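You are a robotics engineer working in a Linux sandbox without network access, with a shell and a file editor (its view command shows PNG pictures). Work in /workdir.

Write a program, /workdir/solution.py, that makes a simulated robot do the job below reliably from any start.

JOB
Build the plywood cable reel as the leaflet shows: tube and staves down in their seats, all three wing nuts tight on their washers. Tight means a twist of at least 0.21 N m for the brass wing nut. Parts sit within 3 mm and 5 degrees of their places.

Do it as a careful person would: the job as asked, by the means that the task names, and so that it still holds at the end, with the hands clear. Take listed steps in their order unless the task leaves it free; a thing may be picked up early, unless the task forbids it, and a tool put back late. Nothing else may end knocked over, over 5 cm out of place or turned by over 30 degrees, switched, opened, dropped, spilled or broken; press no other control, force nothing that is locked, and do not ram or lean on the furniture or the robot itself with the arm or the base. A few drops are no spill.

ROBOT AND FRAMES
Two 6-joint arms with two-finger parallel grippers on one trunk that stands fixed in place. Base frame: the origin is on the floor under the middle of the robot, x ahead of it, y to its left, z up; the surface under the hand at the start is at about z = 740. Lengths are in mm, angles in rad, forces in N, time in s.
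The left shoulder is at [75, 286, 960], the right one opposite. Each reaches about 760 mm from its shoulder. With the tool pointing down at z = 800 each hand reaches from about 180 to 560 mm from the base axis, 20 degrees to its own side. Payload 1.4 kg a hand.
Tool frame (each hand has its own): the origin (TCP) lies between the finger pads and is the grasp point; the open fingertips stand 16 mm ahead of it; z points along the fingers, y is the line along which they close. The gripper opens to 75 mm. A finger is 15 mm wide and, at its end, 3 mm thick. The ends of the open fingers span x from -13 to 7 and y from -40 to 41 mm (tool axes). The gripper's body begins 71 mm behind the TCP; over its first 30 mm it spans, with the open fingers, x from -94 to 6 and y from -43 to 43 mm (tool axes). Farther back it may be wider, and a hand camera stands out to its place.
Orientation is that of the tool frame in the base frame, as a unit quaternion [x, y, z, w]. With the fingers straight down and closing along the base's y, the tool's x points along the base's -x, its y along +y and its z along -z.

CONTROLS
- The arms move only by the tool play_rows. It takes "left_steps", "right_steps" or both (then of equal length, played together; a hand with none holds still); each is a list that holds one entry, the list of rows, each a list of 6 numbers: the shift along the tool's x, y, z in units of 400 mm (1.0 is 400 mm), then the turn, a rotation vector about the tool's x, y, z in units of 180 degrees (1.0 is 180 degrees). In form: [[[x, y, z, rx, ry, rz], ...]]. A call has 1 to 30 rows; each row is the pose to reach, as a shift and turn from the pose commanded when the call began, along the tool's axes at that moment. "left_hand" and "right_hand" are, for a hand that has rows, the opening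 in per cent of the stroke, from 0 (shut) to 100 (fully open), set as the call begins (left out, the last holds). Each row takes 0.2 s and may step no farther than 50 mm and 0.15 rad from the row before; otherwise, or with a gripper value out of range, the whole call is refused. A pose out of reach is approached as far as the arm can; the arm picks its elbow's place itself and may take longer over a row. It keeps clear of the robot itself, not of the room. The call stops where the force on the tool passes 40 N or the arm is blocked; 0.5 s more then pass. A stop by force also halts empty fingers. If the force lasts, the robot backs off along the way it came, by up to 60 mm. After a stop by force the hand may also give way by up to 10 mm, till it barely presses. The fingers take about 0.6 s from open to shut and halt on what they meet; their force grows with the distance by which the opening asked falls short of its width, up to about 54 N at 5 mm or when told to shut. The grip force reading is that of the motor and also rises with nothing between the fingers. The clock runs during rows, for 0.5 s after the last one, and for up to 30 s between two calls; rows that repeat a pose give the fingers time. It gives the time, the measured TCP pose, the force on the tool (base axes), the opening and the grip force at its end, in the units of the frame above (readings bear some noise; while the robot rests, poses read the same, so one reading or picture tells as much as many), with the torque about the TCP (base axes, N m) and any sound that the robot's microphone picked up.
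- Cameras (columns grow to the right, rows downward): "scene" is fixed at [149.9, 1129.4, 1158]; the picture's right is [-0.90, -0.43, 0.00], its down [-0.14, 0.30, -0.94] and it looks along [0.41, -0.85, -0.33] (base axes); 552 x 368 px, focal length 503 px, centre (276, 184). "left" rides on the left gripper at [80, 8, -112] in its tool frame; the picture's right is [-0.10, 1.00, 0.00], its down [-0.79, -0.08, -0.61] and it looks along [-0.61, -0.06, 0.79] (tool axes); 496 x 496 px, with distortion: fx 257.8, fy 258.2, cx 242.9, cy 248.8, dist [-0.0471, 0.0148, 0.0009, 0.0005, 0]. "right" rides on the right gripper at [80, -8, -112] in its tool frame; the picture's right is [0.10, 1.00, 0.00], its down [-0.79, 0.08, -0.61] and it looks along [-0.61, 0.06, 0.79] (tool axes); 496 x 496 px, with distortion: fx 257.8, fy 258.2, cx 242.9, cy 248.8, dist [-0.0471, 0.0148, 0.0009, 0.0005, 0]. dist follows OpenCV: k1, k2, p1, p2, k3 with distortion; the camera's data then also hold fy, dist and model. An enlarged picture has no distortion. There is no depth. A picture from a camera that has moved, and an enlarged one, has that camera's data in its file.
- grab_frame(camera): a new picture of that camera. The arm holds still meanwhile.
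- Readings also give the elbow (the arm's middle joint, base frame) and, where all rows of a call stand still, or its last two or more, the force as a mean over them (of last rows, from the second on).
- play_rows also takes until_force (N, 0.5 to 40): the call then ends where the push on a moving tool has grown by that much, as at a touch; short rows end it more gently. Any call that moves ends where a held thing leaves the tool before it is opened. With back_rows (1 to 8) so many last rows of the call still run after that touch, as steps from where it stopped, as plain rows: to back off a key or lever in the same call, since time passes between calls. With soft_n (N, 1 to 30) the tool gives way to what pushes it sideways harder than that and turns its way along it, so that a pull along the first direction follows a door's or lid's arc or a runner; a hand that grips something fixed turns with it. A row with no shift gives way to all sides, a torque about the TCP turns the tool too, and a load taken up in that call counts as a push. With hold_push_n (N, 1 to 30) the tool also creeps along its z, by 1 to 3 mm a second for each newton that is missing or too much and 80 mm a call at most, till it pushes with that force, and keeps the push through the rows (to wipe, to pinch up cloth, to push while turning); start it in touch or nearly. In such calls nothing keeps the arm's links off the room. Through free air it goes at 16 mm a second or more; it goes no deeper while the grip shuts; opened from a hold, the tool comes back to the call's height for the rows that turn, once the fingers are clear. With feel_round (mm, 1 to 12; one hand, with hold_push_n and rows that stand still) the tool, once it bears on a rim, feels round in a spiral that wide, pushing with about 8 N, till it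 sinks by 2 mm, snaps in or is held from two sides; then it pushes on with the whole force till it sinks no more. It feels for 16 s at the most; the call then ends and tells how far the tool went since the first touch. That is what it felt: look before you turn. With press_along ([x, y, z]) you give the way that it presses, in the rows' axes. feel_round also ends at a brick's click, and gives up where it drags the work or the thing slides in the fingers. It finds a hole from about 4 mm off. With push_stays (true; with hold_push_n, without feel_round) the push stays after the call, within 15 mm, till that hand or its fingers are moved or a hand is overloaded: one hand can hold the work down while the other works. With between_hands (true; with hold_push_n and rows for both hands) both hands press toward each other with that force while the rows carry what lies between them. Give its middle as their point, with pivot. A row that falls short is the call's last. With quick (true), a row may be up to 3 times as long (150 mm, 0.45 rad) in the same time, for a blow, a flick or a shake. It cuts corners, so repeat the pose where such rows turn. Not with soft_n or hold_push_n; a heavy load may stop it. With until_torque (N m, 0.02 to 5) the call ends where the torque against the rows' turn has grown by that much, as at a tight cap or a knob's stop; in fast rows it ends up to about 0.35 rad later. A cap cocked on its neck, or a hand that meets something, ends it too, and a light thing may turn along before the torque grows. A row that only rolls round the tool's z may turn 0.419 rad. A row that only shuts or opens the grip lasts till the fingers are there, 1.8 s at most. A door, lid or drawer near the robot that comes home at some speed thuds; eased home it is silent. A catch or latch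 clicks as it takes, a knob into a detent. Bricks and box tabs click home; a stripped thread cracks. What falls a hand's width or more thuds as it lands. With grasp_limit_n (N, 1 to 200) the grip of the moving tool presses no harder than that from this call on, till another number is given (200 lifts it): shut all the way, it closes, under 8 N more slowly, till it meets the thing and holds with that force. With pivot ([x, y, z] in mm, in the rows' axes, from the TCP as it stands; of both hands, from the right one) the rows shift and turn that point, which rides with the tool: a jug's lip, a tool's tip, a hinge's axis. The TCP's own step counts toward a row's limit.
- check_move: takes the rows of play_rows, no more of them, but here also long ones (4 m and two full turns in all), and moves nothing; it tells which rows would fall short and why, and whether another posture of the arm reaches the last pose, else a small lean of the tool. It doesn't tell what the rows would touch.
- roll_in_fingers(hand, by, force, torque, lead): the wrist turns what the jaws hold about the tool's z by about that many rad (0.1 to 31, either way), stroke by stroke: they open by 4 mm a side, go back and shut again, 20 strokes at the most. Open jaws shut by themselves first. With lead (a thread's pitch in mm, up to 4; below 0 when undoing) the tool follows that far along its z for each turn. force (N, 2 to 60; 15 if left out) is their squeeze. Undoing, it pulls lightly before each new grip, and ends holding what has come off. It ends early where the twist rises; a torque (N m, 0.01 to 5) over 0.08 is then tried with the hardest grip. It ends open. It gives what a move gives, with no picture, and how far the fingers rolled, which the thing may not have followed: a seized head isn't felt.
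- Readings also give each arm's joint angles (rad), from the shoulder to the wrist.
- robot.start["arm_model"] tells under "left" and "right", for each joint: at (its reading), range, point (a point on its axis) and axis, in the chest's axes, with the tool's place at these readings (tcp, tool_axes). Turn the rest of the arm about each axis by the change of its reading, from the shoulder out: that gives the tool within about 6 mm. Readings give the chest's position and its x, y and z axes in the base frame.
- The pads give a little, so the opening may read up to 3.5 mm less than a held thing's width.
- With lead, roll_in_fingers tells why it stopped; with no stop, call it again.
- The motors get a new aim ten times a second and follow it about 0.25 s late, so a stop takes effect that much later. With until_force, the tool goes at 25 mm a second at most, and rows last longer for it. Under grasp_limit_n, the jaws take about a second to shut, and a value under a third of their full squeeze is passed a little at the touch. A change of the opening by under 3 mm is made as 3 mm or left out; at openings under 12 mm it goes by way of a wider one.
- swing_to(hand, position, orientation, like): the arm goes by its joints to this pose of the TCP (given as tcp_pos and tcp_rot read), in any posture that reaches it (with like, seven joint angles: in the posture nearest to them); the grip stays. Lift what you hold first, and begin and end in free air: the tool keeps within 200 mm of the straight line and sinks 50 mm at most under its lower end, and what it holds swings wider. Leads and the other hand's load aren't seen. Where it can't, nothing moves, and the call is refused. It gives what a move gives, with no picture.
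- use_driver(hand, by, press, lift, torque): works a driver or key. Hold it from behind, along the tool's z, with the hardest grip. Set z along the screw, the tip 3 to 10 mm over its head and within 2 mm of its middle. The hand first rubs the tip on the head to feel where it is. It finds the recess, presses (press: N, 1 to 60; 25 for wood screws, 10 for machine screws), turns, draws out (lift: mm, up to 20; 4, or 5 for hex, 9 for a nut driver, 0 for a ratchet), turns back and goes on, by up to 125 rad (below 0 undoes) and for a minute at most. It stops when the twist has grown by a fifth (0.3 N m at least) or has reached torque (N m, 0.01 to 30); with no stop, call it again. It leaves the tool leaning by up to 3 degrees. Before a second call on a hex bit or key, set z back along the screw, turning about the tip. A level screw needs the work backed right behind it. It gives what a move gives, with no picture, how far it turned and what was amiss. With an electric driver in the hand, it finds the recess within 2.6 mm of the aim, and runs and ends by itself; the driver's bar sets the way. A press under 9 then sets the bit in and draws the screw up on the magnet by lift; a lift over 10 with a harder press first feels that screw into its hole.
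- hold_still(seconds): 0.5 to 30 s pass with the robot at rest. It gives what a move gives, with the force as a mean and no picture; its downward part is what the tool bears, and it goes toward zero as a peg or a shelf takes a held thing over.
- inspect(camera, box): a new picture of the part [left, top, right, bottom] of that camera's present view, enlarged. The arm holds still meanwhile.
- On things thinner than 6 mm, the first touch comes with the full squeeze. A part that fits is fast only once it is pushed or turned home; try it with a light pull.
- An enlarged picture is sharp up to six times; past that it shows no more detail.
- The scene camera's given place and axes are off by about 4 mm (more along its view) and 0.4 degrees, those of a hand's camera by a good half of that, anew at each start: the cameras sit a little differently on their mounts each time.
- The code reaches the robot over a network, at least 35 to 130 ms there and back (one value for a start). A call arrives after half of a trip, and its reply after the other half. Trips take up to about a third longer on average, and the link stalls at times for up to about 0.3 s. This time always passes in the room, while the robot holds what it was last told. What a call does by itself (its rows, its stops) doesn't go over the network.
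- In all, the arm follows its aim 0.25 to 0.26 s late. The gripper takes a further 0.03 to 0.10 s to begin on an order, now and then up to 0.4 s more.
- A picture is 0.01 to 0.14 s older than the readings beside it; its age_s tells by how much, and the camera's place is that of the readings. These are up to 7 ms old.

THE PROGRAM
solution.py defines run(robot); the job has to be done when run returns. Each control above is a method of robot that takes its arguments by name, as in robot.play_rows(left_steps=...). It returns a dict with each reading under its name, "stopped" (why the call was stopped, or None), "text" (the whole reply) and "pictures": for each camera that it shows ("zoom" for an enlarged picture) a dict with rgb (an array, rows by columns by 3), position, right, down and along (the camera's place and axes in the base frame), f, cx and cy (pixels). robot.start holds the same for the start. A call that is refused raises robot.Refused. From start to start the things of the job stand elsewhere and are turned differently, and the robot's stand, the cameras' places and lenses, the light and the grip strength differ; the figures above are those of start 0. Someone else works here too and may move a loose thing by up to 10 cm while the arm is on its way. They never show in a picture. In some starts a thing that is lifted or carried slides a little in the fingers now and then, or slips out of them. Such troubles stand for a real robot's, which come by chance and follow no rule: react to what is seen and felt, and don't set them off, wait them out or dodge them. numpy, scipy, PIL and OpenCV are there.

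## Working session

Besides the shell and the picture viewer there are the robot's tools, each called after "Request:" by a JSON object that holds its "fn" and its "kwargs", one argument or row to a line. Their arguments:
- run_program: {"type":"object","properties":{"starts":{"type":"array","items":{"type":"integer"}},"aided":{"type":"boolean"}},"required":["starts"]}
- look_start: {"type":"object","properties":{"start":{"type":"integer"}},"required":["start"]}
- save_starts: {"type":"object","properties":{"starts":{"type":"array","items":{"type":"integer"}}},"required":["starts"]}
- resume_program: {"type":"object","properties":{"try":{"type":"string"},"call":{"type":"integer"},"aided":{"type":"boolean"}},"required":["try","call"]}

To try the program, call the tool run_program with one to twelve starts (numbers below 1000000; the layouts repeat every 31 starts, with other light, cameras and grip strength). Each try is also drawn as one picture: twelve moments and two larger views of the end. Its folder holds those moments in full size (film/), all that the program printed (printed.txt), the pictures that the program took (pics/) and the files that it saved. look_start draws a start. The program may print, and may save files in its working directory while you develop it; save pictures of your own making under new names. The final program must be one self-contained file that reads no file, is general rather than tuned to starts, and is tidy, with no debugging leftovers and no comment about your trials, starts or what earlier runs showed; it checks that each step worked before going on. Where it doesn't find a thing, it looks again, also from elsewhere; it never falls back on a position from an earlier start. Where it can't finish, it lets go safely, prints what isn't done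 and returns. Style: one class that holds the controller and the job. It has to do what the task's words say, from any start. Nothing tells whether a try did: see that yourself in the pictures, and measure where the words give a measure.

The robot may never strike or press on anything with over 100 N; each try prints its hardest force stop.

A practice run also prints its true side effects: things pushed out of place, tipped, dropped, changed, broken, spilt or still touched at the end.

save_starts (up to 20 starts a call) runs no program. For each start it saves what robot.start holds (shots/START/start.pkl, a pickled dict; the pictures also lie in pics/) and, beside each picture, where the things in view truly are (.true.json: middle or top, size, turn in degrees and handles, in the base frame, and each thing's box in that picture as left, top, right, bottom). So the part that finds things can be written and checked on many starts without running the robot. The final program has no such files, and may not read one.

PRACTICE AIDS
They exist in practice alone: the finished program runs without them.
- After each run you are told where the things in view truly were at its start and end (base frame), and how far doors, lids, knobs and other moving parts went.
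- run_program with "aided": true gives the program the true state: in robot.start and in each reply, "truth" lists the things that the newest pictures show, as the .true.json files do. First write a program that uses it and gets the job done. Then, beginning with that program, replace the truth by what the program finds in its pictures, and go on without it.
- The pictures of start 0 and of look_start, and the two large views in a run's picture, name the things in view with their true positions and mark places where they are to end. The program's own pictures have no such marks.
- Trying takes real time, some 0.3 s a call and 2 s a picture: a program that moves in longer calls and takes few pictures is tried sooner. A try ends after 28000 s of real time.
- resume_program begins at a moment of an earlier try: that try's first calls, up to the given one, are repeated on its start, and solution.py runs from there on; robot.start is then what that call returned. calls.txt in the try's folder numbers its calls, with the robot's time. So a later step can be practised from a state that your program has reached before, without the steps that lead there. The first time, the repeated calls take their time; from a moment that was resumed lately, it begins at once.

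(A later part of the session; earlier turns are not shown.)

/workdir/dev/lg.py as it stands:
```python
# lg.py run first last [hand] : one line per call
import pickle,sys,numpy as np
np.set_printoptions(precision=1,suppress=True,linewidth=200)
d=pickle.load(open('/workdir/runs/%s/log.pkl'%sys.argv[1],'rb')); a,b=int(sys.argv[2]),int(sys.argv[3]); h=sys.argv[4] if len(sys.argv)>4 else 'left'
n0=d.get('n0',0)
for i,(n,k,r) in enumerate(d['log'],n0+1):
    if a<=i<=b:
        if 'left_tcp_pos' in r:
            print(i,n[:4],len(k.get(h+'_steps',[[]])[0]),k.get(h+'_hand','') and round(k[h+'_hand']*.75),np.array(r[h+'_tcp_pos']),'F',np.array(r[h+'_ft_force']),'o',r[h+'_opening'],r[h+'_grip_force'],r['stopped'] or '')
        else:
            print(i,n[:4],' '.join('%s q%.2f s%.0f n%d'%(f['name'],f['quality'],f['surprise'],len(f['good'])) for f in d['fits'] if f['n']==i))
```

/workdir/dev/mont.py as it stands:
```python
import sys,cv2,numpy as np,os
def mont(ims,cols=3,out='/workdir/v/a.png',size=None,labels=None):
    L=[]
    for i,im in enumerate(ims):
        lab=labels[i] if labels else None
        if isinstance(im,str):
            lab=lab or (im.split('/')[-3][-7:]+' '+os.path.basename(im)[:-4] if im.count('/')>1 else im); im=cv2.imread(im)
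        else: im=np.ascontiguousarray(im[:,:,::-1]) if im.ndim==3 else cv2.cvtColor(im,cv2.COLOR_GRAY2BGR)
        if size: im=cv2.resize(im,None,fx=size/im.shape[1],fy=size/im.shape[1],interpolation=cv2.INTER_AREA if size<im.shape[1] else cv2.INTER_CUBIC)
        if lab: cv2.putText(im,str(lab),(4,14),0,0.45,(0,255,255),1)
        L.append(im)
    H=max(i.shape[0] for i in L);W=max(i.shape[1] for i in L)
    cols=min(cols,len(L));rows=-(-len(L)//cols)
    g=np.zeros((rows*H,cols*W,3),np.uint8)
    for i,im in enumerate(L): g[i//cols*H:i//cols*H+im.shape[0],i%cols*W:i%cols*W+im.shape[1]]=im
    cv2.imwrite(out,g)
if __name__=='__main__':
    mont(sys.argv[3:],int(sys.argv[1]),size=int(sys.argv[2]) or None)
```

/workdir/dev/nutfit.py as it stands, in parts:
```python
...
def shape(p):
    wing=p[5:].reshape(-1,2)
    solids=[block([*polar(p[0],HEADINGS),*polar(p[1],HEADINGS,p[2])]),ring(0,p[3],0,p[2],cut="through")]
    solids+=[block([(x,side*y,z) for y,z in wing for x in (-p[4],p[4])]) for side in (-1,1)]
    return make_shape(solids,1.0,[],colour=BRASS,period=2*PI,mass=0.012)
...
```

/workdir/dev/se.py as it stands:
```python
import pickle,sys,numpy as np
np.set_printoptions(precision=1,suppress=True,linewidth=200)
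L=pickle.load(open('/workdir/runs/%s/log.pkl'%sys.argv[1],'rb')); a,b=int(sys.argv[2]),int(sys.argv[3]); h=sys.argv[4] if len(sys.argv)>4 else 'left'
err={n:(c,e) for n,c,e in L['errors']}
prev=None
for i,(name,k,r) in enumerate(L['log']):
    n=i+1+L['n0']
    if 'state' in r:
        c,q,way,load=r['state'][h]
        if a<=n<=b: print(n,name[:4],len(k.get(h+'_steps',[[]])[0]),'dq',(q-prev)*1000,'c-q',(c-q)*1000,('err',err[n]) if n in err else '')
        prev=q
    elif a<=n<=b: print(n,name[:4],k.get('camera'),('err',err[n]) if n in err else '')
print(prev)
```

Request:
{"fn": "run_program", "kwargs": {
  "starts": [12,25,11,3],
  "aided": true
}}

```text
start 12: the program ran to its end; ended at 1596 s after 842 calls; force stops 0; side effects: rl flange is still touched; picture: runs/031_start12/film.png
truly, at the start (base frame, mm): bottom flange with tie rods middle [550.0, -3.0, 820.0], turned 3.0 degrees; arbor tube middle [645.0, 195.0, 808.0], turned 111.0 degrees; drum stave middle [262.0, -182.0, 803.0], turned -179.0 degrees; drum stave middle [453.0, -390.0, 803.0], turned 8.0 degrees; drum stave middle [703.0, -313.0, 803.0], turned -83.0 degrees; top flange middle [406.0, 342.0, 764.0], turned -34.0 degrees; hub plate middle [560.0, -225.0, 748.0], turned -90.0 degrees; wide washer middle [400.0, -181.0, 757.0], turned -90.0 degrees; wide washer middle [400.0, -225.0, 757.0], turned -90.0 degrees; wide washer middle [400.0, -269.0, 757.0], turned -90.0 degrees; brass wing nut middle [331.0, -303.0, 746.0], turned 119.0 degrees; brass wing nut middle [331.0, -96.0, 745.0], turned 111.0 degrees; brass wing nut middle [458.0, -273.0, 745.0], turned -36.0 degrees; hardware board middle [365.0, -225.0, 748.0], turned -90.0 degrees; flange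 rest middle [372.0, 263.0, 752.0], turned -97.0 degrees
truly, at the end (base frame, mm): bottom flange with tie rods middle [350.0, 55.0, 820.0], turned 3.0 degrees; arbor tube middle [350.0, 55.0, 814.0], turned 67.0 degrees; drum stave middle [305.0, 25.0, 809.0], turned -146.0 degrees; drum stave middle [398.0, 30.0, 809.0], turned -28.0 degrees; drum stave middle [348.0, 109.0, 809.0], turned 93.0 degrees; top flange middle [271.0, 450.0, 978.0], turned -27.0 degrees; hub plate middle [572.0, -461.0, 748.0], turned -152.0 degrees; wide washer middle [400.0, -181.0, 757.0], turned -90.0 degrees; wide washer middle [400.0, -225.0, 757.0], turned -90.0 degrees; wide washer middle [400.0, -269.0, 757.0], turned -90.0 degrees; brass wing nut middle [331.0, -303.0, 746.0], turned 119.0 degrees; brass wing nut middle [515.0, 525.0, 745.0], turned -160.0 degrees; brass wing nut middle [458.0, -273.0, 745.0], turned -36.0 degrees; flange rest middle [372.0, 263.0, 752.0], turned -97.0 degrees
no way to move the nut 0
no way to move the nut 0
no way to move the nut 0
no way to move the nut 0
the stave 2 is not down in its seat
the top has left the fingers
no way to move the top
not done: top, hub, washer 0, washer 1, washer 2, nut 0, nut 1, nut 2

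start 25: the program ran to its end; ended at 432 s after 317 calls; force stops 0; side effects: none; picture: runs/031_start25/film.png
truly, at the start (base frame, mm): bottom flange with tie rods middle [484.0, 292.0, 820.0], turned -85.0 degrees; arbor tube middle [640.0, 483.0, 808.0], turned -126.0 degrees; drum stave middle [336.0, -218.0, 803.0], turned -175.0 degrees; drum stave middle [415.0, -179.0, 803.0], turned -17.0 degrees; drum stave middle [549.0, -161.0, 803.0], turned 101.0 degrees; top flange middle [407.0, 624.0, 768.0], turned 100.0 degrees; hub plate middle [562.0, -18.0, 748.0], turned -67.0 degrees; wide washer middle [366.0, 70.0, 757.0], turned -89.0 degrees; wide washer middle [367.0, 26.0, 757.0], turned -89.0 degrees; wide washer middle [368.0, -18.0, 757.0], turned -89.0 degrees; brass wing nut middle [295.0, 190.0, 745.0], turned 49.0 degrees; brass wing nut middle [308.0, 138.0, 745.0], turned 97.0 degrees; brass wing nut middle [269.0, 88.0, 749.0], turned -150.0 degrees; hardware board middle [332.0, 25.0, 748.0], turned -89.0 degrees; flange rest middle [391.0, 563.0, 752.0], turned -91.0 degrees
truly, at the end (base frame, mm): bottom flange with tie rods middle [452.0, 294.0, 820.0], turned -85.0 degrees; drum stave middle [429.0, 245.0, 809.0], turned -115.0 degrees; drum stave middle [505.0, 299.0, 809.0], turned 5.0 degrees; drum stave middle [420.0, 338.0, 809.0], turned 125.0 degrees; top flange middle [452.0, 294.0, 875.0], turned 35.0 degrees; hub plate middle [451.0, 294.0, 892.0], turned -85.0 degrees; wide washer middle [424.0, 334.0, 887.0], turned -97.0 degrees; wide washer middle [431.0, 251.0, 887.0], turned -113.0 degrees; wide washer middle [500.0, 298.0, 887.0], turned -27.0 degrees; brass wing nut middle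 [295.0, 190.0, 745.0], turned 49.0 degrees; brass wing nut middle [308.0, 138.0, 745.0], turned 97.0 degrees; brass wing nut middle [271.0, 86.0, 748.0], turned -151.0 degrees; hardware board middle [333.0, 13.0, 748.0], turned -92.0 degrees
the jaws missed the top
the nut 2 is not where it was
Traceback (most recent call last):
  File "solution.py", line 2450, in bring
    super().bring(name, to_seat)
    ~~~~~~~~~~~~~^^^^^^^^^^^^^^^
  File "solution.py", line 1938, in bring
    self.locate(name)
    ~~~~~~~~~~~^^^^^^
  File "solution.py", line 1889, in locate
    found = self.find(views, name, self.stances(name, True), near[:2], reach, 0.65 if reach < np.inf else 0.55)
                                   ~~~~~~~~~~~~^^^^^^^^^^^^
  File "solution.py", line 2200, in stances
    floors = [TABLE + 2, TABLE + 10] + [deck + 1] * (deck > TABLE + PLY)
                                       ~~~~~~~~~~~^~~~~~~~~~~~~~~~~~~~~~
TypeError: can't multiply sequence by non-int of type 'numpy.bool'

start 11: the program ran to its end; ended at 899 s after 607 calls; force stops 0; side effects: none; picture: runs/031_start11/film.png
truly, at the start (base frame, mm): bottom flange with tie rods middle [498.0, 285.0, 820.0], turned -86.0 degrees; arbor tube middle [690.0, 130.0, 808.0], turned -83.0 degrees; drum stave middle [395.0, -234.0, 803.0], turned 150.0 degrees; drum stave middle [527.0, -237.0, 803.0], turned -29.0 degrees; drum stave middle [732.0, -212.0, 803.0], turned 172.0 degrees; top flange middle [520.0, 679.0, 763.0], turned 42.0 degrees; hub plate middle [615.0, -27.0, 748.0], turned -35.0 degrees; wide washer middle [450.0, 69.0, 757.0], turned -90.0 degrees; wide washer middle [450.0, 25.0, 757.0], turned -90.0 degrees; wide washer middle [450.0, -19.0, 757.0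], turned -90.0 degrees; brass wing nut middle [582.0, 98.0, 745.0], turned 73.0 degrees; brass wing nut middle [312.0, 22.0, 745.0], turned 162.0 degrees; brass wing nut middle [361.0, -93.0, 745.0], turned -38.0 degrees; hardware board middle [415.0, 25.0, 748.0], turned -90.0 degrees
truly, at the end (base frame, mm): bottom flange with tie rods middle [441.0, 291.0, 820.0], turned -86.0 degrees; drum stave middle [495.0, 295.0, 809.0], turned 4.0 degrees; drum stave middle [410.0, 335.0, 809.0], turned 124.0 degrees; top flange middle [441.0, 290.0, 875.0], turned -85.0 degrees; hub plate middle [441.0, 290.0, 892.0], turned 34.0 degrees; brass wing nut middle [611.0, 103.0, 745.0], turned -49.0 degrees; brass wing nut middle [414.0, 330.0, 897.0], turned -113.0 degrees; brass wing nut middle [420.0, 247.0, 897.0], turned -141.0 degrees; hardware board middle [415.0, 18.0, 748.0], turned -91.0 degrees
   STOP 399 stopped in row 6 (left hand): the held thing left the tool; the commanded pose is now th
the move was cut short: stopped in row 6 (left hand): the held thing left the tool; the commanded po
the jaws missed the nut 2
the nut 2 is not where it was
Traceback (most recent call last):
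  File "solution.py", line 2450, in bring
    super().bring(name, to_seat)
    ~~~~~~~~~~~~~^^^^^^^^^^^^^^^
  File "solution.py", line 1938, in bring
    self.locate(name)
    ~~~~~~~~~~~^^^^^^
  File "solution.py", line 1889, in locate
    found = self.find(views, name, self.stances(name, True), near[:2], reach, 0.65 if reach < np.inf else 0.55)
                                   ~~~~~~~~~~~~^^^^^^^^^^^^
  File "solution.py", line 2200, in stances
    floors = [TABLE + 2, TABLE + 10] + [deck + 1] * (deck > TABLE + PLY)
                                       ~~~~~~~~~~~^~~~~~~~~~~~~~~~~~~~~~
TypeError: can't multiply sequence by non-int of type 'numpy.bool'

start 3: the program ran to its end; ended at 482 s after 368 calls; force stops 0; side effects: none; picture: runs/031_start3/film.png
truly, at the start (base frame, mm): bottom flange with tie rods middle [487.0, 263.0, 820.0], turned -89.0 degrees; arbor tube middle [650.0, 469.0, 808.0], turned -54.0 degrees; drum stave middle [353.0, -228.0, 803.0], turned 90.0 degrees; drum stave middle [425.0, -103.0, 803.0], turned -81.0 degrees; drum stave middle [598.0, -148.0, 803.0], turned -65.0 degrees; top flange middle [394.0, 598.0, 764.0], turned -65.0 degrees; hub plate middle [599.0, 3.0, 748.0], turned -166.0 degrees; wide washer middle [377.0, 60.0, 757.0], turned -95.0 degrees; wide washer middle [373.0, 16.0, 757.0], turned -95.0 degrees; wide washer middle [369.0, -28.0, 757.0], turned -95.0 degrees; brass wing nut middle [686.0, 194.0, 745.0], turned -28.0 degrees; brass wing nut middle [315.0, 381.0, 745.0], turned -7.0 degrees; brass wing nut middle [478.0, 21.0, 745.0], turned 45.0 degrees; hardware board middle [338.0, 19.0, 748.0], turned -95.0 degrees; flange rest middle [432.0, 518.0, 752.0], turned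 -67.0 degrees
truly, at the end (base frame, mm): bottom flange with tie rods middle [438.0, 258.0, 820.0], turned -101.0 degrees; arbor tube middle [438.0, 257.0, 814.0], turned -15.0 degrees; drum stave middle [491.0, 247.0, 809.0], turned -11.0 degrees; drum stave middle [402.0, 217.0, 809.0], turned -131.0 degrees; drum stave middle [421.0, 309.0, 809.0], turned 109.0 degrees; top flange middle [439.0, 257.0, 875.0], turned -101.0 degrees; hub plate middle [439.0, 258.0, 892.0], turned 139.0 degrees; wide washer middle [486.0, 249.0, 887.0], turned -55.0 degrees; wide washer middle [407.0, 222.0, 887.0], turned -92.0 degrees; wide washer middle [423.0, 303.0, 887.0], turned -172.0 degrees; brass wing nut middle [686.0, 194.0, 745.0], turned -28.0 degrees; brass wing nut middle [356.0, -163.0, 745.0], turned 0.0 degrees; brass wing nut middle [478.0, 21.0, 745.0], turned 45.0 degrees; flange rest middle [432.0, 518.0, 752.0], turned -67.0 degrees; hardware board middle [340.0, 14.0, 748.0], turned -97.0 degrees
the jaws missed the top
the jaws missed the top
   TEXT 357 left hand out of reach, approached as far as the arm can: row 21 (row 21: the arm would 
the move was cut short: out of reach
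Traceback (most recent call last):
  File "solution.py", line 2450, in bring
    super().bring(name, to_seat)
    ~~~~~~~~~~~~~^^^^^^^^^^^^^^^
  File "solution.py", line 1938, in bring
    self.locate(name)
    ~~~~~~~~~~~^^^^^^
  File "solution.py", line 1889, in locate
    found = self.find(views, name, self.stances(name, True), near[:2], reach, 0.65 if reach < np.inf else 0.55)
                                   ~~~~~~~~~~~~^^^^^^^^^^^^
  File "solution.py", line 2200, in stances
    floors = [TABLE + 2, TABLE + 10] + [deck + 1] * (deck > TABLE + PLY)
                                       ~~~~~~~~~~~^~~~~~~~~~~~~~~~~~~~~~
TypeError: can't multiply sequence by non-int of type 'numpy.bool'
```

```bash
cd /workdir && sed -i 's/\[deck + 1\] \* (deck > TABLE + PLY)/([deck + 1] if deck > TABLE + PLY else [])/' src/j_job.py && cut -c1-150 runs/031_start12/steps.txt | grep -v -E "lowered|pressed" | head -90
```

```text
[21 17s] survey 
[21 17s] plan hub r164/6
[31 56s] plan hub r216/5
[38 68s] END hub 
[38 68s] plan nut 0 l53/18
[46 87s] plan nut 0 l226/15
[55 105s] plan nut 0 l53/16
!! no way to move the nut 0
[64 122s] RECOVER
!! no way to move the nut 0
[64 122s] RECOVER
[73 137s] plan nut 0 l53/32
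!! no way to move the nut 0
[82 154s] RECOVER
!! no way to move the nut 0
[82 154s] RECOVER
[91 169s] plan nut 0 l62/48
[98 183s] plan nut 0 l226/48
[107 202s] plan nut 0 l35/48
[115 216s] plan nut 0 l226/46
[125 233s] plan nut 0 l5/46
[133 244s] plan nut 0 l226/36
[139 255s] END nut 0 
[149 277s] stationed [354.  56. 747.]
[149 277s] plan tube l225/4
[158 291s] plan tube l240/4
[177 310s] tube seated True [-2.3   1.54  0.63  0.72  0.71  0.31] 0.91
[177 310s] END tube done
[177 310s] plan stave 0 r3/0
[185 326s] plan stave 0 r154/0
[207 346s] stave 0 seated True [-0.82  0.36 -0.95  0.12  0.01  0.22] -0.82
[207 346s] END stave 0 done
[207 346s] plan stave 1 r12/0
[215 359s] plan stave 1 r154/1
[234 377s] stave 1 seated True [-0.21  0.32 -0.79  0.1  -0.02 -0.16] -0.66
[234 377s] END stave 1 done
[234 377s] plan stave 2 r14/10 r132/0
[241 387s] plan stave 2 r154/10 r132/0
[247 400s] plan stave 2 r132/0
[258 415s] plan stave 2 r154/0
[283 440s] stave 2 touched 2.29
[292 445s] stave 2 touched 2.32
[309 458s] stave 2 touched 2.76
[330 478s] stave 2 seated True [ 4.64 -3.97  9.02  0.25  0.12  0.55] 9.2
!! the stave 2 is not down in its seat
[330 478s] RECOVER
[330 478s] plan stave 2 l132/0
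[338 494s] plan stave 2 l154/0
[358 511s] stave 2 seated True [-0.21 -0.71 -1.29 -0.15 -0.08  0.24] -1.07
[358 511s] END stave 2 done
[358 511s] plan top l91/2
!! the top has left the fingers
[365 527s] RECOVER
!! no way to move the top
[392 571s] RECOVER
!! the top is nowhere to be seen
[420 630s] RECOVER
!! the top is nowhere to be seen
[448 693s] RECOVER
!! the top is nowhere to be seen
[476 758s] RECOVER
!! the top is nowhere to be seen
[504 825s] RECOVER
!! the top is nowhere to be seen
[532 888s] RECOVER
!! the top is nowhere to be seen
[560 949s] RECOVER
!! the top is nowhere to be seen
[588 1014s] RECOVER
[588 1014s] END top 
!! the top could not be brought to its place
!! the top is nowhere to be seen
[616 1074s] RECOVER
!! the top is nowhere to be seen
[644 1138s] RECOVER
!! the top is nowhere to be seen
[672 1202s] RECOVER
!! the top is nowhere to be seen
[700 1268s] RECOVER
!! the top is nowhere to be seen
[728 1330s] RECOVER
!! the top is nowhere to be seen
[756 1392s] RECOVER
!! the top is nowhere to be seen
[784 1454s] RECOVER
!! the top is nowhere to be seen
[812 1517s] RECOVER
!! the top is nowhere to be seen
[840 1580s] RECOVER
[840 1580s] END top 
```

```bash
cd /workdir && for s in 25 11 3; do echo == $s; cut -c1-260 runs/031_start$s/steps.txt | grep -v -E "pressed|END|plan (tube|stave|washer|hub)|seated True" ; done
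```

```text
== 25
[21 18s] survey 
[32 48s] stationed [458. 295. 747.]
[56 77s] tube lowered 5.51
[90 117s] stave 2 touched 2.1
[90 117s] stave 2 lowered 1.34
[98 124s] stave 2 lowered 6.09
[128 160s] stave 0 lowered 6.73
[170 227s] stave 1 lowered 5.71
[175 232s] plan top l116/2
!! the jaws missed the top
[183 245s] RECOVER
[185 248s] plan top l36/2
[193 266s] plan top l120/2
[203 275s] top lowered 10.7
[234 312s] hub lowered 11.86
[259 343s] washer 2 lowered 5.91
[280 371s] washer 0 lowered 5.4
[304 401s] washer 1 lowered 6.02
[309 406s] plan nut 2 r150/33 r2/20 l1/5
!! the nut 2 is not where it was
[312 418s] RECOVER
== 11
[21 16s] survey 
[32 53s] stationed [443. 292. 747.]
[63 101s] tube lowered 6.62
[113 167s] stave 1 touched 1.57
[113 167s] stave 1 lowered 0.96
[127 177s] stave 1 lowered 5.81
[162 230s] stave 0 lowered 5.14
[205 290s] stave 2 lowered 7.55
[210 295s] plan top l119/3
[219 313s] plan top l120/3
[230 324s] top lowered 8.74
[260 357s] hub lowered 9.46
[284 383s] washer 0 lowered 4.84
[310 412s] washer 2 lowered 5.03
[333 438s] washer 1 touched 1.3
[333 438s] washer 1 lowered 1.28
[343 443s] washer 1 touched 3.32
[343 443s] washer 1 lowered 3.51
[348 448s] plan nut 1 r3/22 l1/5
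[358 467s] plan nut 1 r226/18 l1/5
[364 480s] plan nut 1 l1/5
[374 500s] plan nut 1 l226/1
[381 510s] nut 1 lowered 5.17
[383 516s] nut 1 started -6.01
[388 525s] nut 1 stroke -5.78 -1.02 3.12 []
[393 534s] nut 1 stroke -6.23 2.17 3.13 []
!!    STOP 399 stopped in row 6 (left hand): the held thing left the tool; the commanded pose is now the measured one
!! the move was cut short: stopped in row 6 (left hand): the held thing left the tool; the commanded pose is now the measured one
[400 544s] RECOVER
[412 568s] nut 1 stroke -6.86 0.58 1.57 []
[417 576s] nut 1 stroke -7.16 -0.99 3.14 []
[422 585s] nut 1 stroke -7.69 2.18 3.14 []
[428 594s] nut 1 stroke -8.15 -0.67 3.47 []
[433 602s] nut 1 stroke -8.69 2.19 3.14 []
[439 613s] nut 1 stroke -9.16 -0.69 3.45 []
[448 628s] nut 1 stroke -9.68 2.2 3.14 [0.06 0.04 0.05 0.06 0.05]
[458 644s] nut 1 stroke -10.16 -0.67 3.47 [0.06 0.05 0.01 0.04 0.07]
[467 659s] nut 1 stroke -10.69 2.22 3.14 [0.05 0.07 0.06 0.05 0.07]
[474 671s] nut 1 stroke -11.09 -0.65 1.3 [0.1  0.35]
[477 674s] plan nut 0 l2/23 l1/5
[488 693s] plan nut 0 l226/15 l1/5
[494 708s] plan nut 0 l1/5
[503 724s] plan nut 0 l226/2
[510 735s] nut 0 lowered 5.11
[512 741s] nut 0 started -5.84
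[517 749s] nut 0 stroke -5.67 -1.28 3.09 []
[522 758s] nut 0 stroke -6.1 1.94 3.13 []
[527 766s] nut 0 stroke -6.61 -0.99 3.16 []
[532 775s] nut 0 stroke -7.06 2.24 3.35 []
[537 784s] nut 0 stroke -7.57 -0.86 3.24 []
[542 792s] nut 0 stroke -8.07 2.22 3.39 []
[548 802s] nut 0 stroke -8.58 -0.88 3.48 []
[553 810s] nut 0 stroke -9.15 1.92 3.14 []
[562 825s] nut 0 stroke -9.62 -1.18 3.14 [0.04 0.07 0.06 0.06 0.02]
[571 840s] nut 0 stroke -10.12 2.2 3.18 [0.07 0.07 0.05 0.07 0.06]
[580 856s] nut 0 stroke -10.58 -0.93 3.38 [0.03 0.07 0.09 0.08 0.08]
[588 868s] nut 0 stroke -11.06 2.29 1.6 [0.11 0.25 0.39]
[591 871s] plan nut 2 l11/47 r2/22 l1/6
!! the jaws missed the nut 2
[599 886s] RECOVER
[601 889s] plan nut 2 l16/47 r2/22 l1/6
!! the nut 2 is not where it was
[603 893s] RECOVER
== 3
[21 16s] survey 
[32 54s] stationed [439. 257. 747.]
[50 78s] tube lowered 5.45
[92 136s] stave 0 touched 1.38
[92 136s] stave 0 lowered 1.06
[98 139s] stave 0 touched 1.36
[98 139s] stave 0 lowered 0.94
[108 147s] stave 0 lowered 5.82
[138 178s] stave 1 lowered 6.11
[187 245s] stave 2 lowered 6.16
[192 250s] plan top l1/2
!! the jaws missed the top
[200 261s] RECOVER
[202 264s] plan top l81/2
!! the jaws missed the top
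[209 275s] RECOVER
[211 279s] plan top l6/2
[219 296s] plan top l120/2
[226 303s] top lowered 10.59
[258 339s] hub lowered 11.49
[285 371s] washer 2 lowered 5.37
[308 398s] washer 0 touched 0.59
[308 398s] washer 0 lowered 0.95
[315 403s] washer 0 lowered 4.95
[342 432s] washer 1 touched 4.36
[342 432s] washer 1 lowered 4.42
[347 437s] plan nut 0 l20/47 r2/21 l1/5
[356 454s] plan nut 0 l226/44 r2/21 l1/5
!!    TEXT 357 left hand out of reach, approached as far as the arm can: row 21 (row 21: the arm would meet the robot's body; short by 17.0 mm and 0.035 rad)
!! the move was cut short: out of reach
[358 462s] RECOVER
[358 462s] plan nut 0 l226/50 r2/29 l1/13
```

```bash
cd /workdir && python3 dev/lg.py 031_start12 359 367; echo; python3 dev/lg.py 031_start25 176 194; echo; python3 dev/lg.py 031_start3 193 220;  echo; python3 dev/lg.py 031_start11 211 220
```

```text
359 play 11 4 [403.3 350.9 830.4] F [ 0.5 -2.5  3. ] o 5.5 0.0 
360 insp top q0.95 s3 n199
361 play 6  [405.2 348.4 801. ] F [0.2 0.9 2.1] o 5.5 0.0 
362 insp top q0.93 s1 n169
363 play 7  [404.3 343.2 781.5] F [-0.3  1.2  3.3] o 5.5 0.1 
364 play 1 28 [404.7 343.2 781.4] F [0.1 1.6 5.1] o 23.3 0.0 
365 play 9  [405.5 349.8 829.8] F [ 1.5 -1.6 -8.6] o 24.8 0.0 
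366 play 9 75 [287.8 381.  982.8] F [ 1.3 -1.9 -6. ] o 25.2 0.0 
367 grab 

176 play 17 4 [400.3 647.1 841.8] F [-5.7 -8.   0. ] o 3.6 0.1 
177 insp top q0.94 s2 n200
178 play 6  [397.6 645.5 810.4] F [1.7 0.6 2.7] o 3.6 0.0 
179 insp top q0.92 s1 n173
180 play 7  [397.7 642.4 789.7] F [-0.2  0.   2.9] o 3.6 0.0 
181 play 2  [399.4 640.8 791.8] F [-0.3  1.2  0.9] o 3.6 0.0 
182 play 1 28 [399.5 641.3 792. ] F [1.7 4.  1.7] o 23.8 0.0 
183 play 1 4 [399.2 641.5 791.9] F [-0.9 -0.7  0.3] o 3.6 0.1 
184 play 1 4 [399.4 641.2 791.9] F [-2.2 -3.7 -1.3] o 3.6 0.1 
185 play 9  [402.2 648.3 840.7] F [ 0.3  0.  -2.6] o 3.6 0.1 
186 play 22 4 [402.1 647.3 841.3] F [-8.7 -7.4 -0.5] o 3.6 0.1 
187 insp top q0.93 s3 n201
188 play 6  [404.3 640.1 809.6] F [-0.7  1.5  2.7] o 3.6 0.1 
189 insp top q0.92 s3 n170
190 play 6  [404.7 635.  790.2] F [-0.8 -0.2  3. ] o 3.6 0.1 
191 play 1 28 [405.3 635.8 790.4] F [-1.   0.8  5.1] o 22.1 0.0 
192 play 10  [410.1 644.5 844.2] F [ 0.4 -1.2 -6.2] o 22.1 0.1 
193 insp top q0.92 s2 n130
194 play 13  [452.6 288.5 959.8] F [ 8.8 -0.4 -1. ] o 22.1 0.1 

193 play 13 4 [386.5 596.7 832.1] F [-5.8 -6.4  0.1] o 3.8 0.0 
194 insp top q0.93 s5 n195
195 play 6  [388.3 596.  802.7] F [-1.2  0.6  3.2] o 3.8 0.0 
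196 insp top q0.89 s5 n167
197 play 7  [390.2 591.9 782.1] F [0.2 0.2 1.5] o 3.8 0.1 
198 play 2  [389.4 590.9 781.5] F [-4.5 -4.   0.2] o 3.8 0.1 
199 play 1 28 [391.  593.7 785.6] F [-0.8 -1.1  1.6] o 26.2 0.0 
200 play 1 4 [390.8 594.  785.5] F [-1.1 -0.3  1.3] o 3.5 0.1 
201 play 1 4 [390.5 594.5 786.1] F [ 0.9  0.4 -0.3] o 3.5 0.0 
202 play 9  [386.9 598.8 831.2] F [ 0.2 -1.1 -4.2] o 3.5 0.0 
203 play 22 4 [388.  606.2 830.8] F [-4.9 -8.9 -0.1] o 3.5 0.0 
204 insp top q0.92 s3 n193
205 play 6  [387.7 602.5 801.5] F [-0.3  0.6  2.4] o 3.5 0.1 
206 insp top q0.86 s3 n166
207 play 7  [389.  599.4 781.6] F [-0.7  0.3  2.4] o 3.5 0.0 
208 play 1 28 [389.9 599.5 782. ] F [-1.3  1.4  5.6] o 24.2 0.0 
209 play 1 4 [389.8 597.8 780.6] F [-1.6 -1.   2. ] o 4.6 0.1 
210 play 1 4 [389.8 597.9 780.9] F [-0.5  0.3  1.1] o 4.6 0.0 
211 play 9  [387.2 604.4 828.6] F [ 0.  -0.7 -3.6] o 4.6 0.1 
212 play 24 4 [387.1 601.5 830.6] F [ 6.2  6.4 -0.4] o 4.6 0.0 
213 insp top q0.90 s1 n189
214 play 6  [391.6 593.3 803.2] F [-1.2  0.7  2.5] o 4.6 0.0 
215 insp top q0.93 s4 n165
216 play 7  [391.5 591.1 782.1] F [-0.2 -0.8  2.7] o 4.6 0.1 
217 play 1 28 [391.9 591.6 782.1] F [-0.8  1.5  3.2] o 22.3 0.0 
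218 play 10  [388.6 596.8 831.5] F [ 1.8  0.  -7.5] o 22.3 0.0 
219 insp top q0.91 s2 n128
220 play 13  [436.1 252.5 954.5] F [ 8.7 -2.9 -2.1] o 22.3 0.1 

211 play 22 4 [513.  688.7 833.3] F [-9.4 -6.6  1.3] o 4.0 0.1 
212 insp top q0.95 s5 n186
213 play 6  [514.5 686.4 803.3] F [0.8 1.  2.9] o 4.0 0.0 
214 insp top q0.95 s7 n171
215 play 7  [515.  681.2 783.3] F [-0.5  0.4  1.8] o 4.0 0.1 
216 play 2  [514.6 678.6 782.6] F [-1.8 -2.1  0.5] o 4.0 0.1 
217 play 1 28 [514.9 680.2 784.4] F [-2.  -0.9  0.5] o 21.8 0.0 
218 play 10  [516.8 684.9 829.5] F [-0.6 -0.5 -9.1] o 21.8 0.1 
219 insp top q1.00 s0 n128
220 play 22  [442.4 295.2 950.1] F [ 6.4  3.4 -2.6] o 21.8 0.0 
```

```bash
cd /workdir && cat dev/moved.py dev/pv.py; python3 dev/moved.py 031_start25 031_start11 031_start3 031_start12 2>&1 | cut -c1-200 | grep -i -E "board|==|nut" | head -50
```

```text
# list jumps of things that lie far from both hands
import pickle,sys,numpy as np
for run in sys.argv[1:]:
    d=pickle.load(open('/workdir/runs/%s/log.pkl'%run,'rb')); seen=[]; out=[]; last=d['start']
    for i,(n,k,r) in enumerate(d['log'],d.get('n0',0)+1):
        if 'left_tcp_pos' in r: last=r
        if not r.get('pictures'): continue
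        for t in r.get('truth') or []:
            c=np.array(t.get('centre',t.get('top',[0,0,0])),float)
            if not any(a==t['name'] and np.linalg.norm(c-b)<8 for a,b in seen):
                seen.append((t['name'],c)); far=min(np.linalg.norm(c-last[h+'_tcp_pos']) for h in ('left','right'))
                if i>19 and far>45 and c[2]<830: out.append('%d %s %s d%.0f'%(i,t['name'],c.astype(int).tolist(),far))
    print(run,' | '.join(out))
# pv.py run size cols n1 n2 ... : pictures of calls with fitted edges
import glob,sys,pickle,cv2,numpy as np
sys.path.insert(0,'/workdir/dev')
from mont import mont
run='/workdir/runs/'+sys.argv[1]; d=pickle.load(open(run+'/log.pkl','rb')); n0=d.get('n0',0)
f=[x for x in sorted(glob.glob(run+'/pics/*.png')) if '/000_' not in x]
shots=[i for i,(n,k,r) in enumerate(d['log'],n0+1) for _ in r.get('pictures',{})]
f=f[len(f)-len(shots):]; ims=[];labs=[]
for a in sys.argv[4:]:
    n=int(a.strip('r')); 
    if n not in shots: n=min(shots,key=lambda s:abs(s-n))
    im=cv2.imread(f[shots.index(n)])[:,:,::-1].copy(); lab=str(n)
    for x in d['fits']:
        if x['n']==n and 'r' not in a:
            lab+=' %s %.2f'%(x['name'][:2],x['quality'])
            for u,g in zip(x['px'],x['good']): cv2.circle(im,(int(u[0]*4),int(u[1]*4)),4,(0,255,0) if g else (255,0,0),-1,cv2.LINE_AA,2)
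    ims.append(im);labs.append(lab)
mont(ims,int(sys.argv[3]),size=int(sys.argv[2]),labels=labs)
031_start12 41 hub plate [572, -461, 748] d397 | 53 brass wing nut [571, 520, 745] d289 | 89 brass wing nut [564, 516, 745] d281 | 105 brass wing nut [535, 514, 745] d276 | 123 brass wing nut [523, 51
```

```bash
cd /workdir && python3 dev/lg.py 031_start11 392 400; python3 dev/lg.py 031_start11 591 604; python3 dev/lg.py 031_start25 309 314 right;  python3 dev/lg.py 031_start3 355 359; python3 dev/se.py 031_start3 357 357;  python3 dev/lg.py 031_start12 38 66
```

```text
392 play 1 0.0 [411.7 327.6 912.8] F [-5.2 -0.1 -0.5] o 11.5 27.7 
393 play 10  [416.1 330.  913.3] F [-6.6 -2.1 -0.6] o 10.5 27.5 
394 play 1 41 [415.6 329.1 912.8] F [-3.9 -1.9 -0.1] o 40.5 0.1 
395 play 10  [410.6 327.1 913.3] F [-7.3  0.8 -2.6] o 40.5 0.1 
396 insp top q1.00 s1 n21 hub q0.86 s4 n80 washer 2 q1.00 s0 n34 nut 1 q0.94 s3 n125
397 play 3  [413.6 325.2 913.2] F [-8.2  1.5 -1.5] o 40.5 0.1 
398 play 1 0.0 [412.9 324.3 913.4] F [-0.8  1.2  0.1] o 10.9 26.9 
399 play 11  [409.5 330.1 917.5] F [-1.4  0.5  0.9] o 1.9 31.9 stopped in row 6 (left hand): the held thing left the tool; the commanded pose is now the measured one
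400 swin 0  [409.5 329.8 917.6] F [1.2 0.1 0.2] o 1.9 32.0 
591 insp top q0.77 s0 n13 hub q0.85 s2 n91 washer 0 q0.94 s0 n40 washer 1 q0.95 s0 n20 nut 0 q0.97 s4 n121
592 play 14 50 [550.6 101.  803.1] F [-1.2 -0.6  2.9] o 50.4 0.0 
593 insp nut 2 q0.91 s3 n111
594 play 9  [576.4  98.7 765.4] F [-5.9  2.3  2.8] o 50.4 0.1 
595 play 2  [574.8  97.2 764.8] F [-0.6  0.1  0. ] o 50.4 0.1 
596 play 5  [572.1  97.6 757.8] F [-4.8  1.8  5.5] o 50.4 0.0 
597 insp nut 2 q0.79 s5 n82
598 play 1 0.0 [572.4  98.  757.6] F [-4.8  2.8  5.5] o 0.4 0.9 
599 play 1 50 [572.9 108.6 758.4] F [-8.9  3.9  8.1] o 50.0 0.2 
600 play 1 50 [573.8 111.  760. ] F [-2.6  1.2 -2. ] o 50.4 0.0 
601 play 10  [554.3 101.  806.1] F [ 6.4 -2.2 -4.1] o 50.4 0.0 
602 play 8 50 [562.3  88.4 808.2] F [-9.2  6.2  0.5] o 50.4 0.1 
603 insp nut 2 q0.24 s28 n107
604 play 15 75 [499.5 226.6 993.8] F [ 7.8 -2.2  3.1] o 75.0 0.1 
309 insp hub q0.87 s3 n39 rod 2 q0.68 s2 n59 washer 1 q1.00 s5 n48
310 play 0  [ 265.2 -438.5 1000.5] F [0.9 0.3 0.4] o 29.0 0.0 
311 play 27 47 [275.1  79.7 818.1] F [-4.1 -8.8 -0.3] o 47.1 0.1 
312 insp nut 2 q0.44 s4 n96
313 play 27  [ 264.8 -441.2  999.2] F [ 4.  -2.4  2.7] o 47.1 0.1 
314 play 0  [ 264.5 -441.1  999. ] F [ 4.3 -1.3  3.7] o 47.1 0.0 
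355 play 1 0.0 [311.3 388.6 749.9] F [-3.9 -1.4  8.4] o 10.9 24.7 
356 play 10  [291.5 399.3 797.3] F [ 1.8 -1.3 -4.5] o 7.3 39.7 
357 play 23  [ 320.3 -114.7  825.9] F [-0.9  0.7  3.1] o 7.3 40.4 
358 swin 0  [ 321.7 -114.8  826.2] F [-0.1  1.3 -0.3] o 7.3 40.5 
359 play 5  [ 333.8 -153.3  810.1] F [-2.3  9.9  0.8] o 7.3 40.0 
357 play 23 dq [-1901.6   564.8  -971.7   115.3  1416.5 -2145. ] c-q [-54.9  77.4  -1.2 -75.4  62.2 -75.8] 
[ 0.6 -0.1  0.3  1.2 -0.  -0. ]
38 play 0  [265.5 441.7 998.9] F [3.4 1.4 1. ] o 75.1 0.0 
39 play 0  [265.4 441.7 998.8] F [2.5 1.1 1.1] o 75.1 0.1 
40 play 26 50 [343.7 -69.  804.7] F [-5.7  3.9  1.8] o 50.0 0.1 
41 insp nut 0 q0.97 s4 n107
42 play 9  [334.5 -89.8 766.7] F [-4.1  4.6  2.3] o 50.0 0.1 
43 play 5  [332.7 -87.6 758.8] F [0.4 0.7 4.5] o 50.0 0.1 
44 insp nut 0 q0.80 s1 n105
45 play 1 0.0 [331.3 -87.3 758.6] F [-0.3  1.9  4. ] o 11.1 26.2 
46 play 10  [341.3 -69.1 806.5] F [-0.5 -1.6 -4. ] o 10.7 27.1 
47 play 20  [542.8 526.  808.3] F [-6.3 -3.9  2.1] o 10.7 26.8 
48 play 9  [564.7 520.6 766.4] F [-7.1 -3.8  2.4] o 10.7 26.7 
49 play 5  [561.1 519.7 756.3] F [-3.2 -1.3  3.7] o 10.7 26.9 
50 play 1 50 [561.8 520.4 757.2] F [1.1 1.4 1.6] o 50.0 0.0 
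51 play 9  [543.2 524.1 801.3] F [ 7.3  3.6 -3.3] o 50.0 0.1 
52 play 10 75 [421.6 548.  990.4] F [-0.2 -0.9 -3.2] o 74.7 0.0 
53 grab nut 0 q0.81 s4 n110
54 play 8 75 [489.5 388.6 992.6] F [-8.6 -1.5 -3.8] o 74.7 0.0 
55 grab nut 0 q0.81 s1 n107
56 play 15 50 [550.9 536.1 804.6] F [-7.1 -7.4  1.5] o 50.0 0.0 
57 insp nut 0 q0.96 s4 n108
58 play 9  [570.1 530.4 767.2] F [-7.1 -3.8  2.4] o 50.0 0.0 
59 play 3  [566.9 526.2 763. ] F [-3.5 -2.1  2.2] o 50.0 0.1 
60 play 2  [567.4 526.2 763. ] F [0.3 0.4 0.4] o 50.0 0.0 
61 play 5  [565.3 525.3 757.9] F [-2.6 -1.5  5.7] o 50.0 0.0 
62 insp nut 0 q0.96 s1 n106
63 play 1 0.0 [565.3 525.1 757.8] F [-8.2 -5.9  5.2] o 26.3 26.4 
64 play 9  [550.4 537.9 800.4] F [ 1.4 -0.5 -4.1] o 26.3 26.1 
65 play 4  [566.2 524.9 808.3] F [-9.  -6.1  1.5] o 26.3 26.5 
66 play 9  [566.1 524.8 761.2] F [0.2 1.5 2.7] o 26.3 26.2 
```

```bash
cd /workdir && python3 dev/pv.py 031_start11 400 4 593 597r 603r 396r && cp v/a.png v/b1.png && python3 dev/pv.py 031_start25 400 4 312 312r && cp v/a.png v/b2.png && python3 dev/pv.py 031_start12 400 4 41 44r 57r 62r && cp v/a.png v/b3.png && python3 -c "
import cv2,numpy as np
ims=[cv2.imread('v/b%d.png'%i) for i in (1,2,3)]
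w=max(i.shape[1] for i in ims)
cv2.imwrite('v/a.png',np.vstack([np.pad(i,((0,0),(0,w-i.shape[1]),(0,0))) for i in ims]))"; python3 dev/lg.py 031_start12 67 139 | grep -E "insp|grab|play 1 " | cut -c1-90
```

```text
68 play 1 50 [566.2 527.8 758.7] F [-0.8  0.1  1.8] o 50.3 0.1 
71 grab nut 0 q0.78 s1 n106
73 grab nut 0 q0.81 s0 n106
75 insp nut 0 q0.96 s4 n107
80 insp nut 0 q0.94 s1 n107
81 play 1 0.0 [563.5 521.  758. ] F [-2.4 -0.3  5.2] o 26.3 25.9 
86 play 1 50 [564.8 523.9 758.8] F [1.5 2.  1.6] o 50.0 0.0 
89 grab nut 0 q0.79 s0 n115
91 grab nut 0 q0.80 s4 n110
93 insp nut 0 q0.93 s11 n102
96 insp nut 0 q0.97 s11 n89
97 play 1 0.0 [561.2 519.3 757.6] F [-5.7 -3.5  5.5] o 7.4 40.5 
102 play 1 50 [548.  516.1 762.6] F [-4.1 -0.5  1.4] o 50.0 0.0 
105 grab nut 0 q0.77 s4 n104
107 grab nut 0 q0.86 s0 n106
109 insp nut 0 q0.93 s2 n107
113 insp nut 0 q0.80 s6 n104
114 play 1 0.0 [533.9 517.8 757.5] F [-6.1 -6.   5.4] o 25.5 26.0 
120 play 1 50 [515.2 510.8 760.2] F [2.1 3.6 3.5] o 49.6 0.2 
123 grab nut 0 q0.78 s0 n103
125 grab nut 0 q0.80 s2 n106
127 insp nut 0 q0.96 s3 n102
130 insp nut 0 q0.95 s8 n104
131 play 1 0.0 [519.8 517.4 757.1] F [8.9 3.7 6. ] o 31.8 26.5 
133 insp nut 0 q0.97 s1 n77
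135 insp nut 0 q0.91 s0 n78
138 play 1 47 [515.6 530.6 757.2] F [-1.   0.   1.8] o 46.6 0.2 
```

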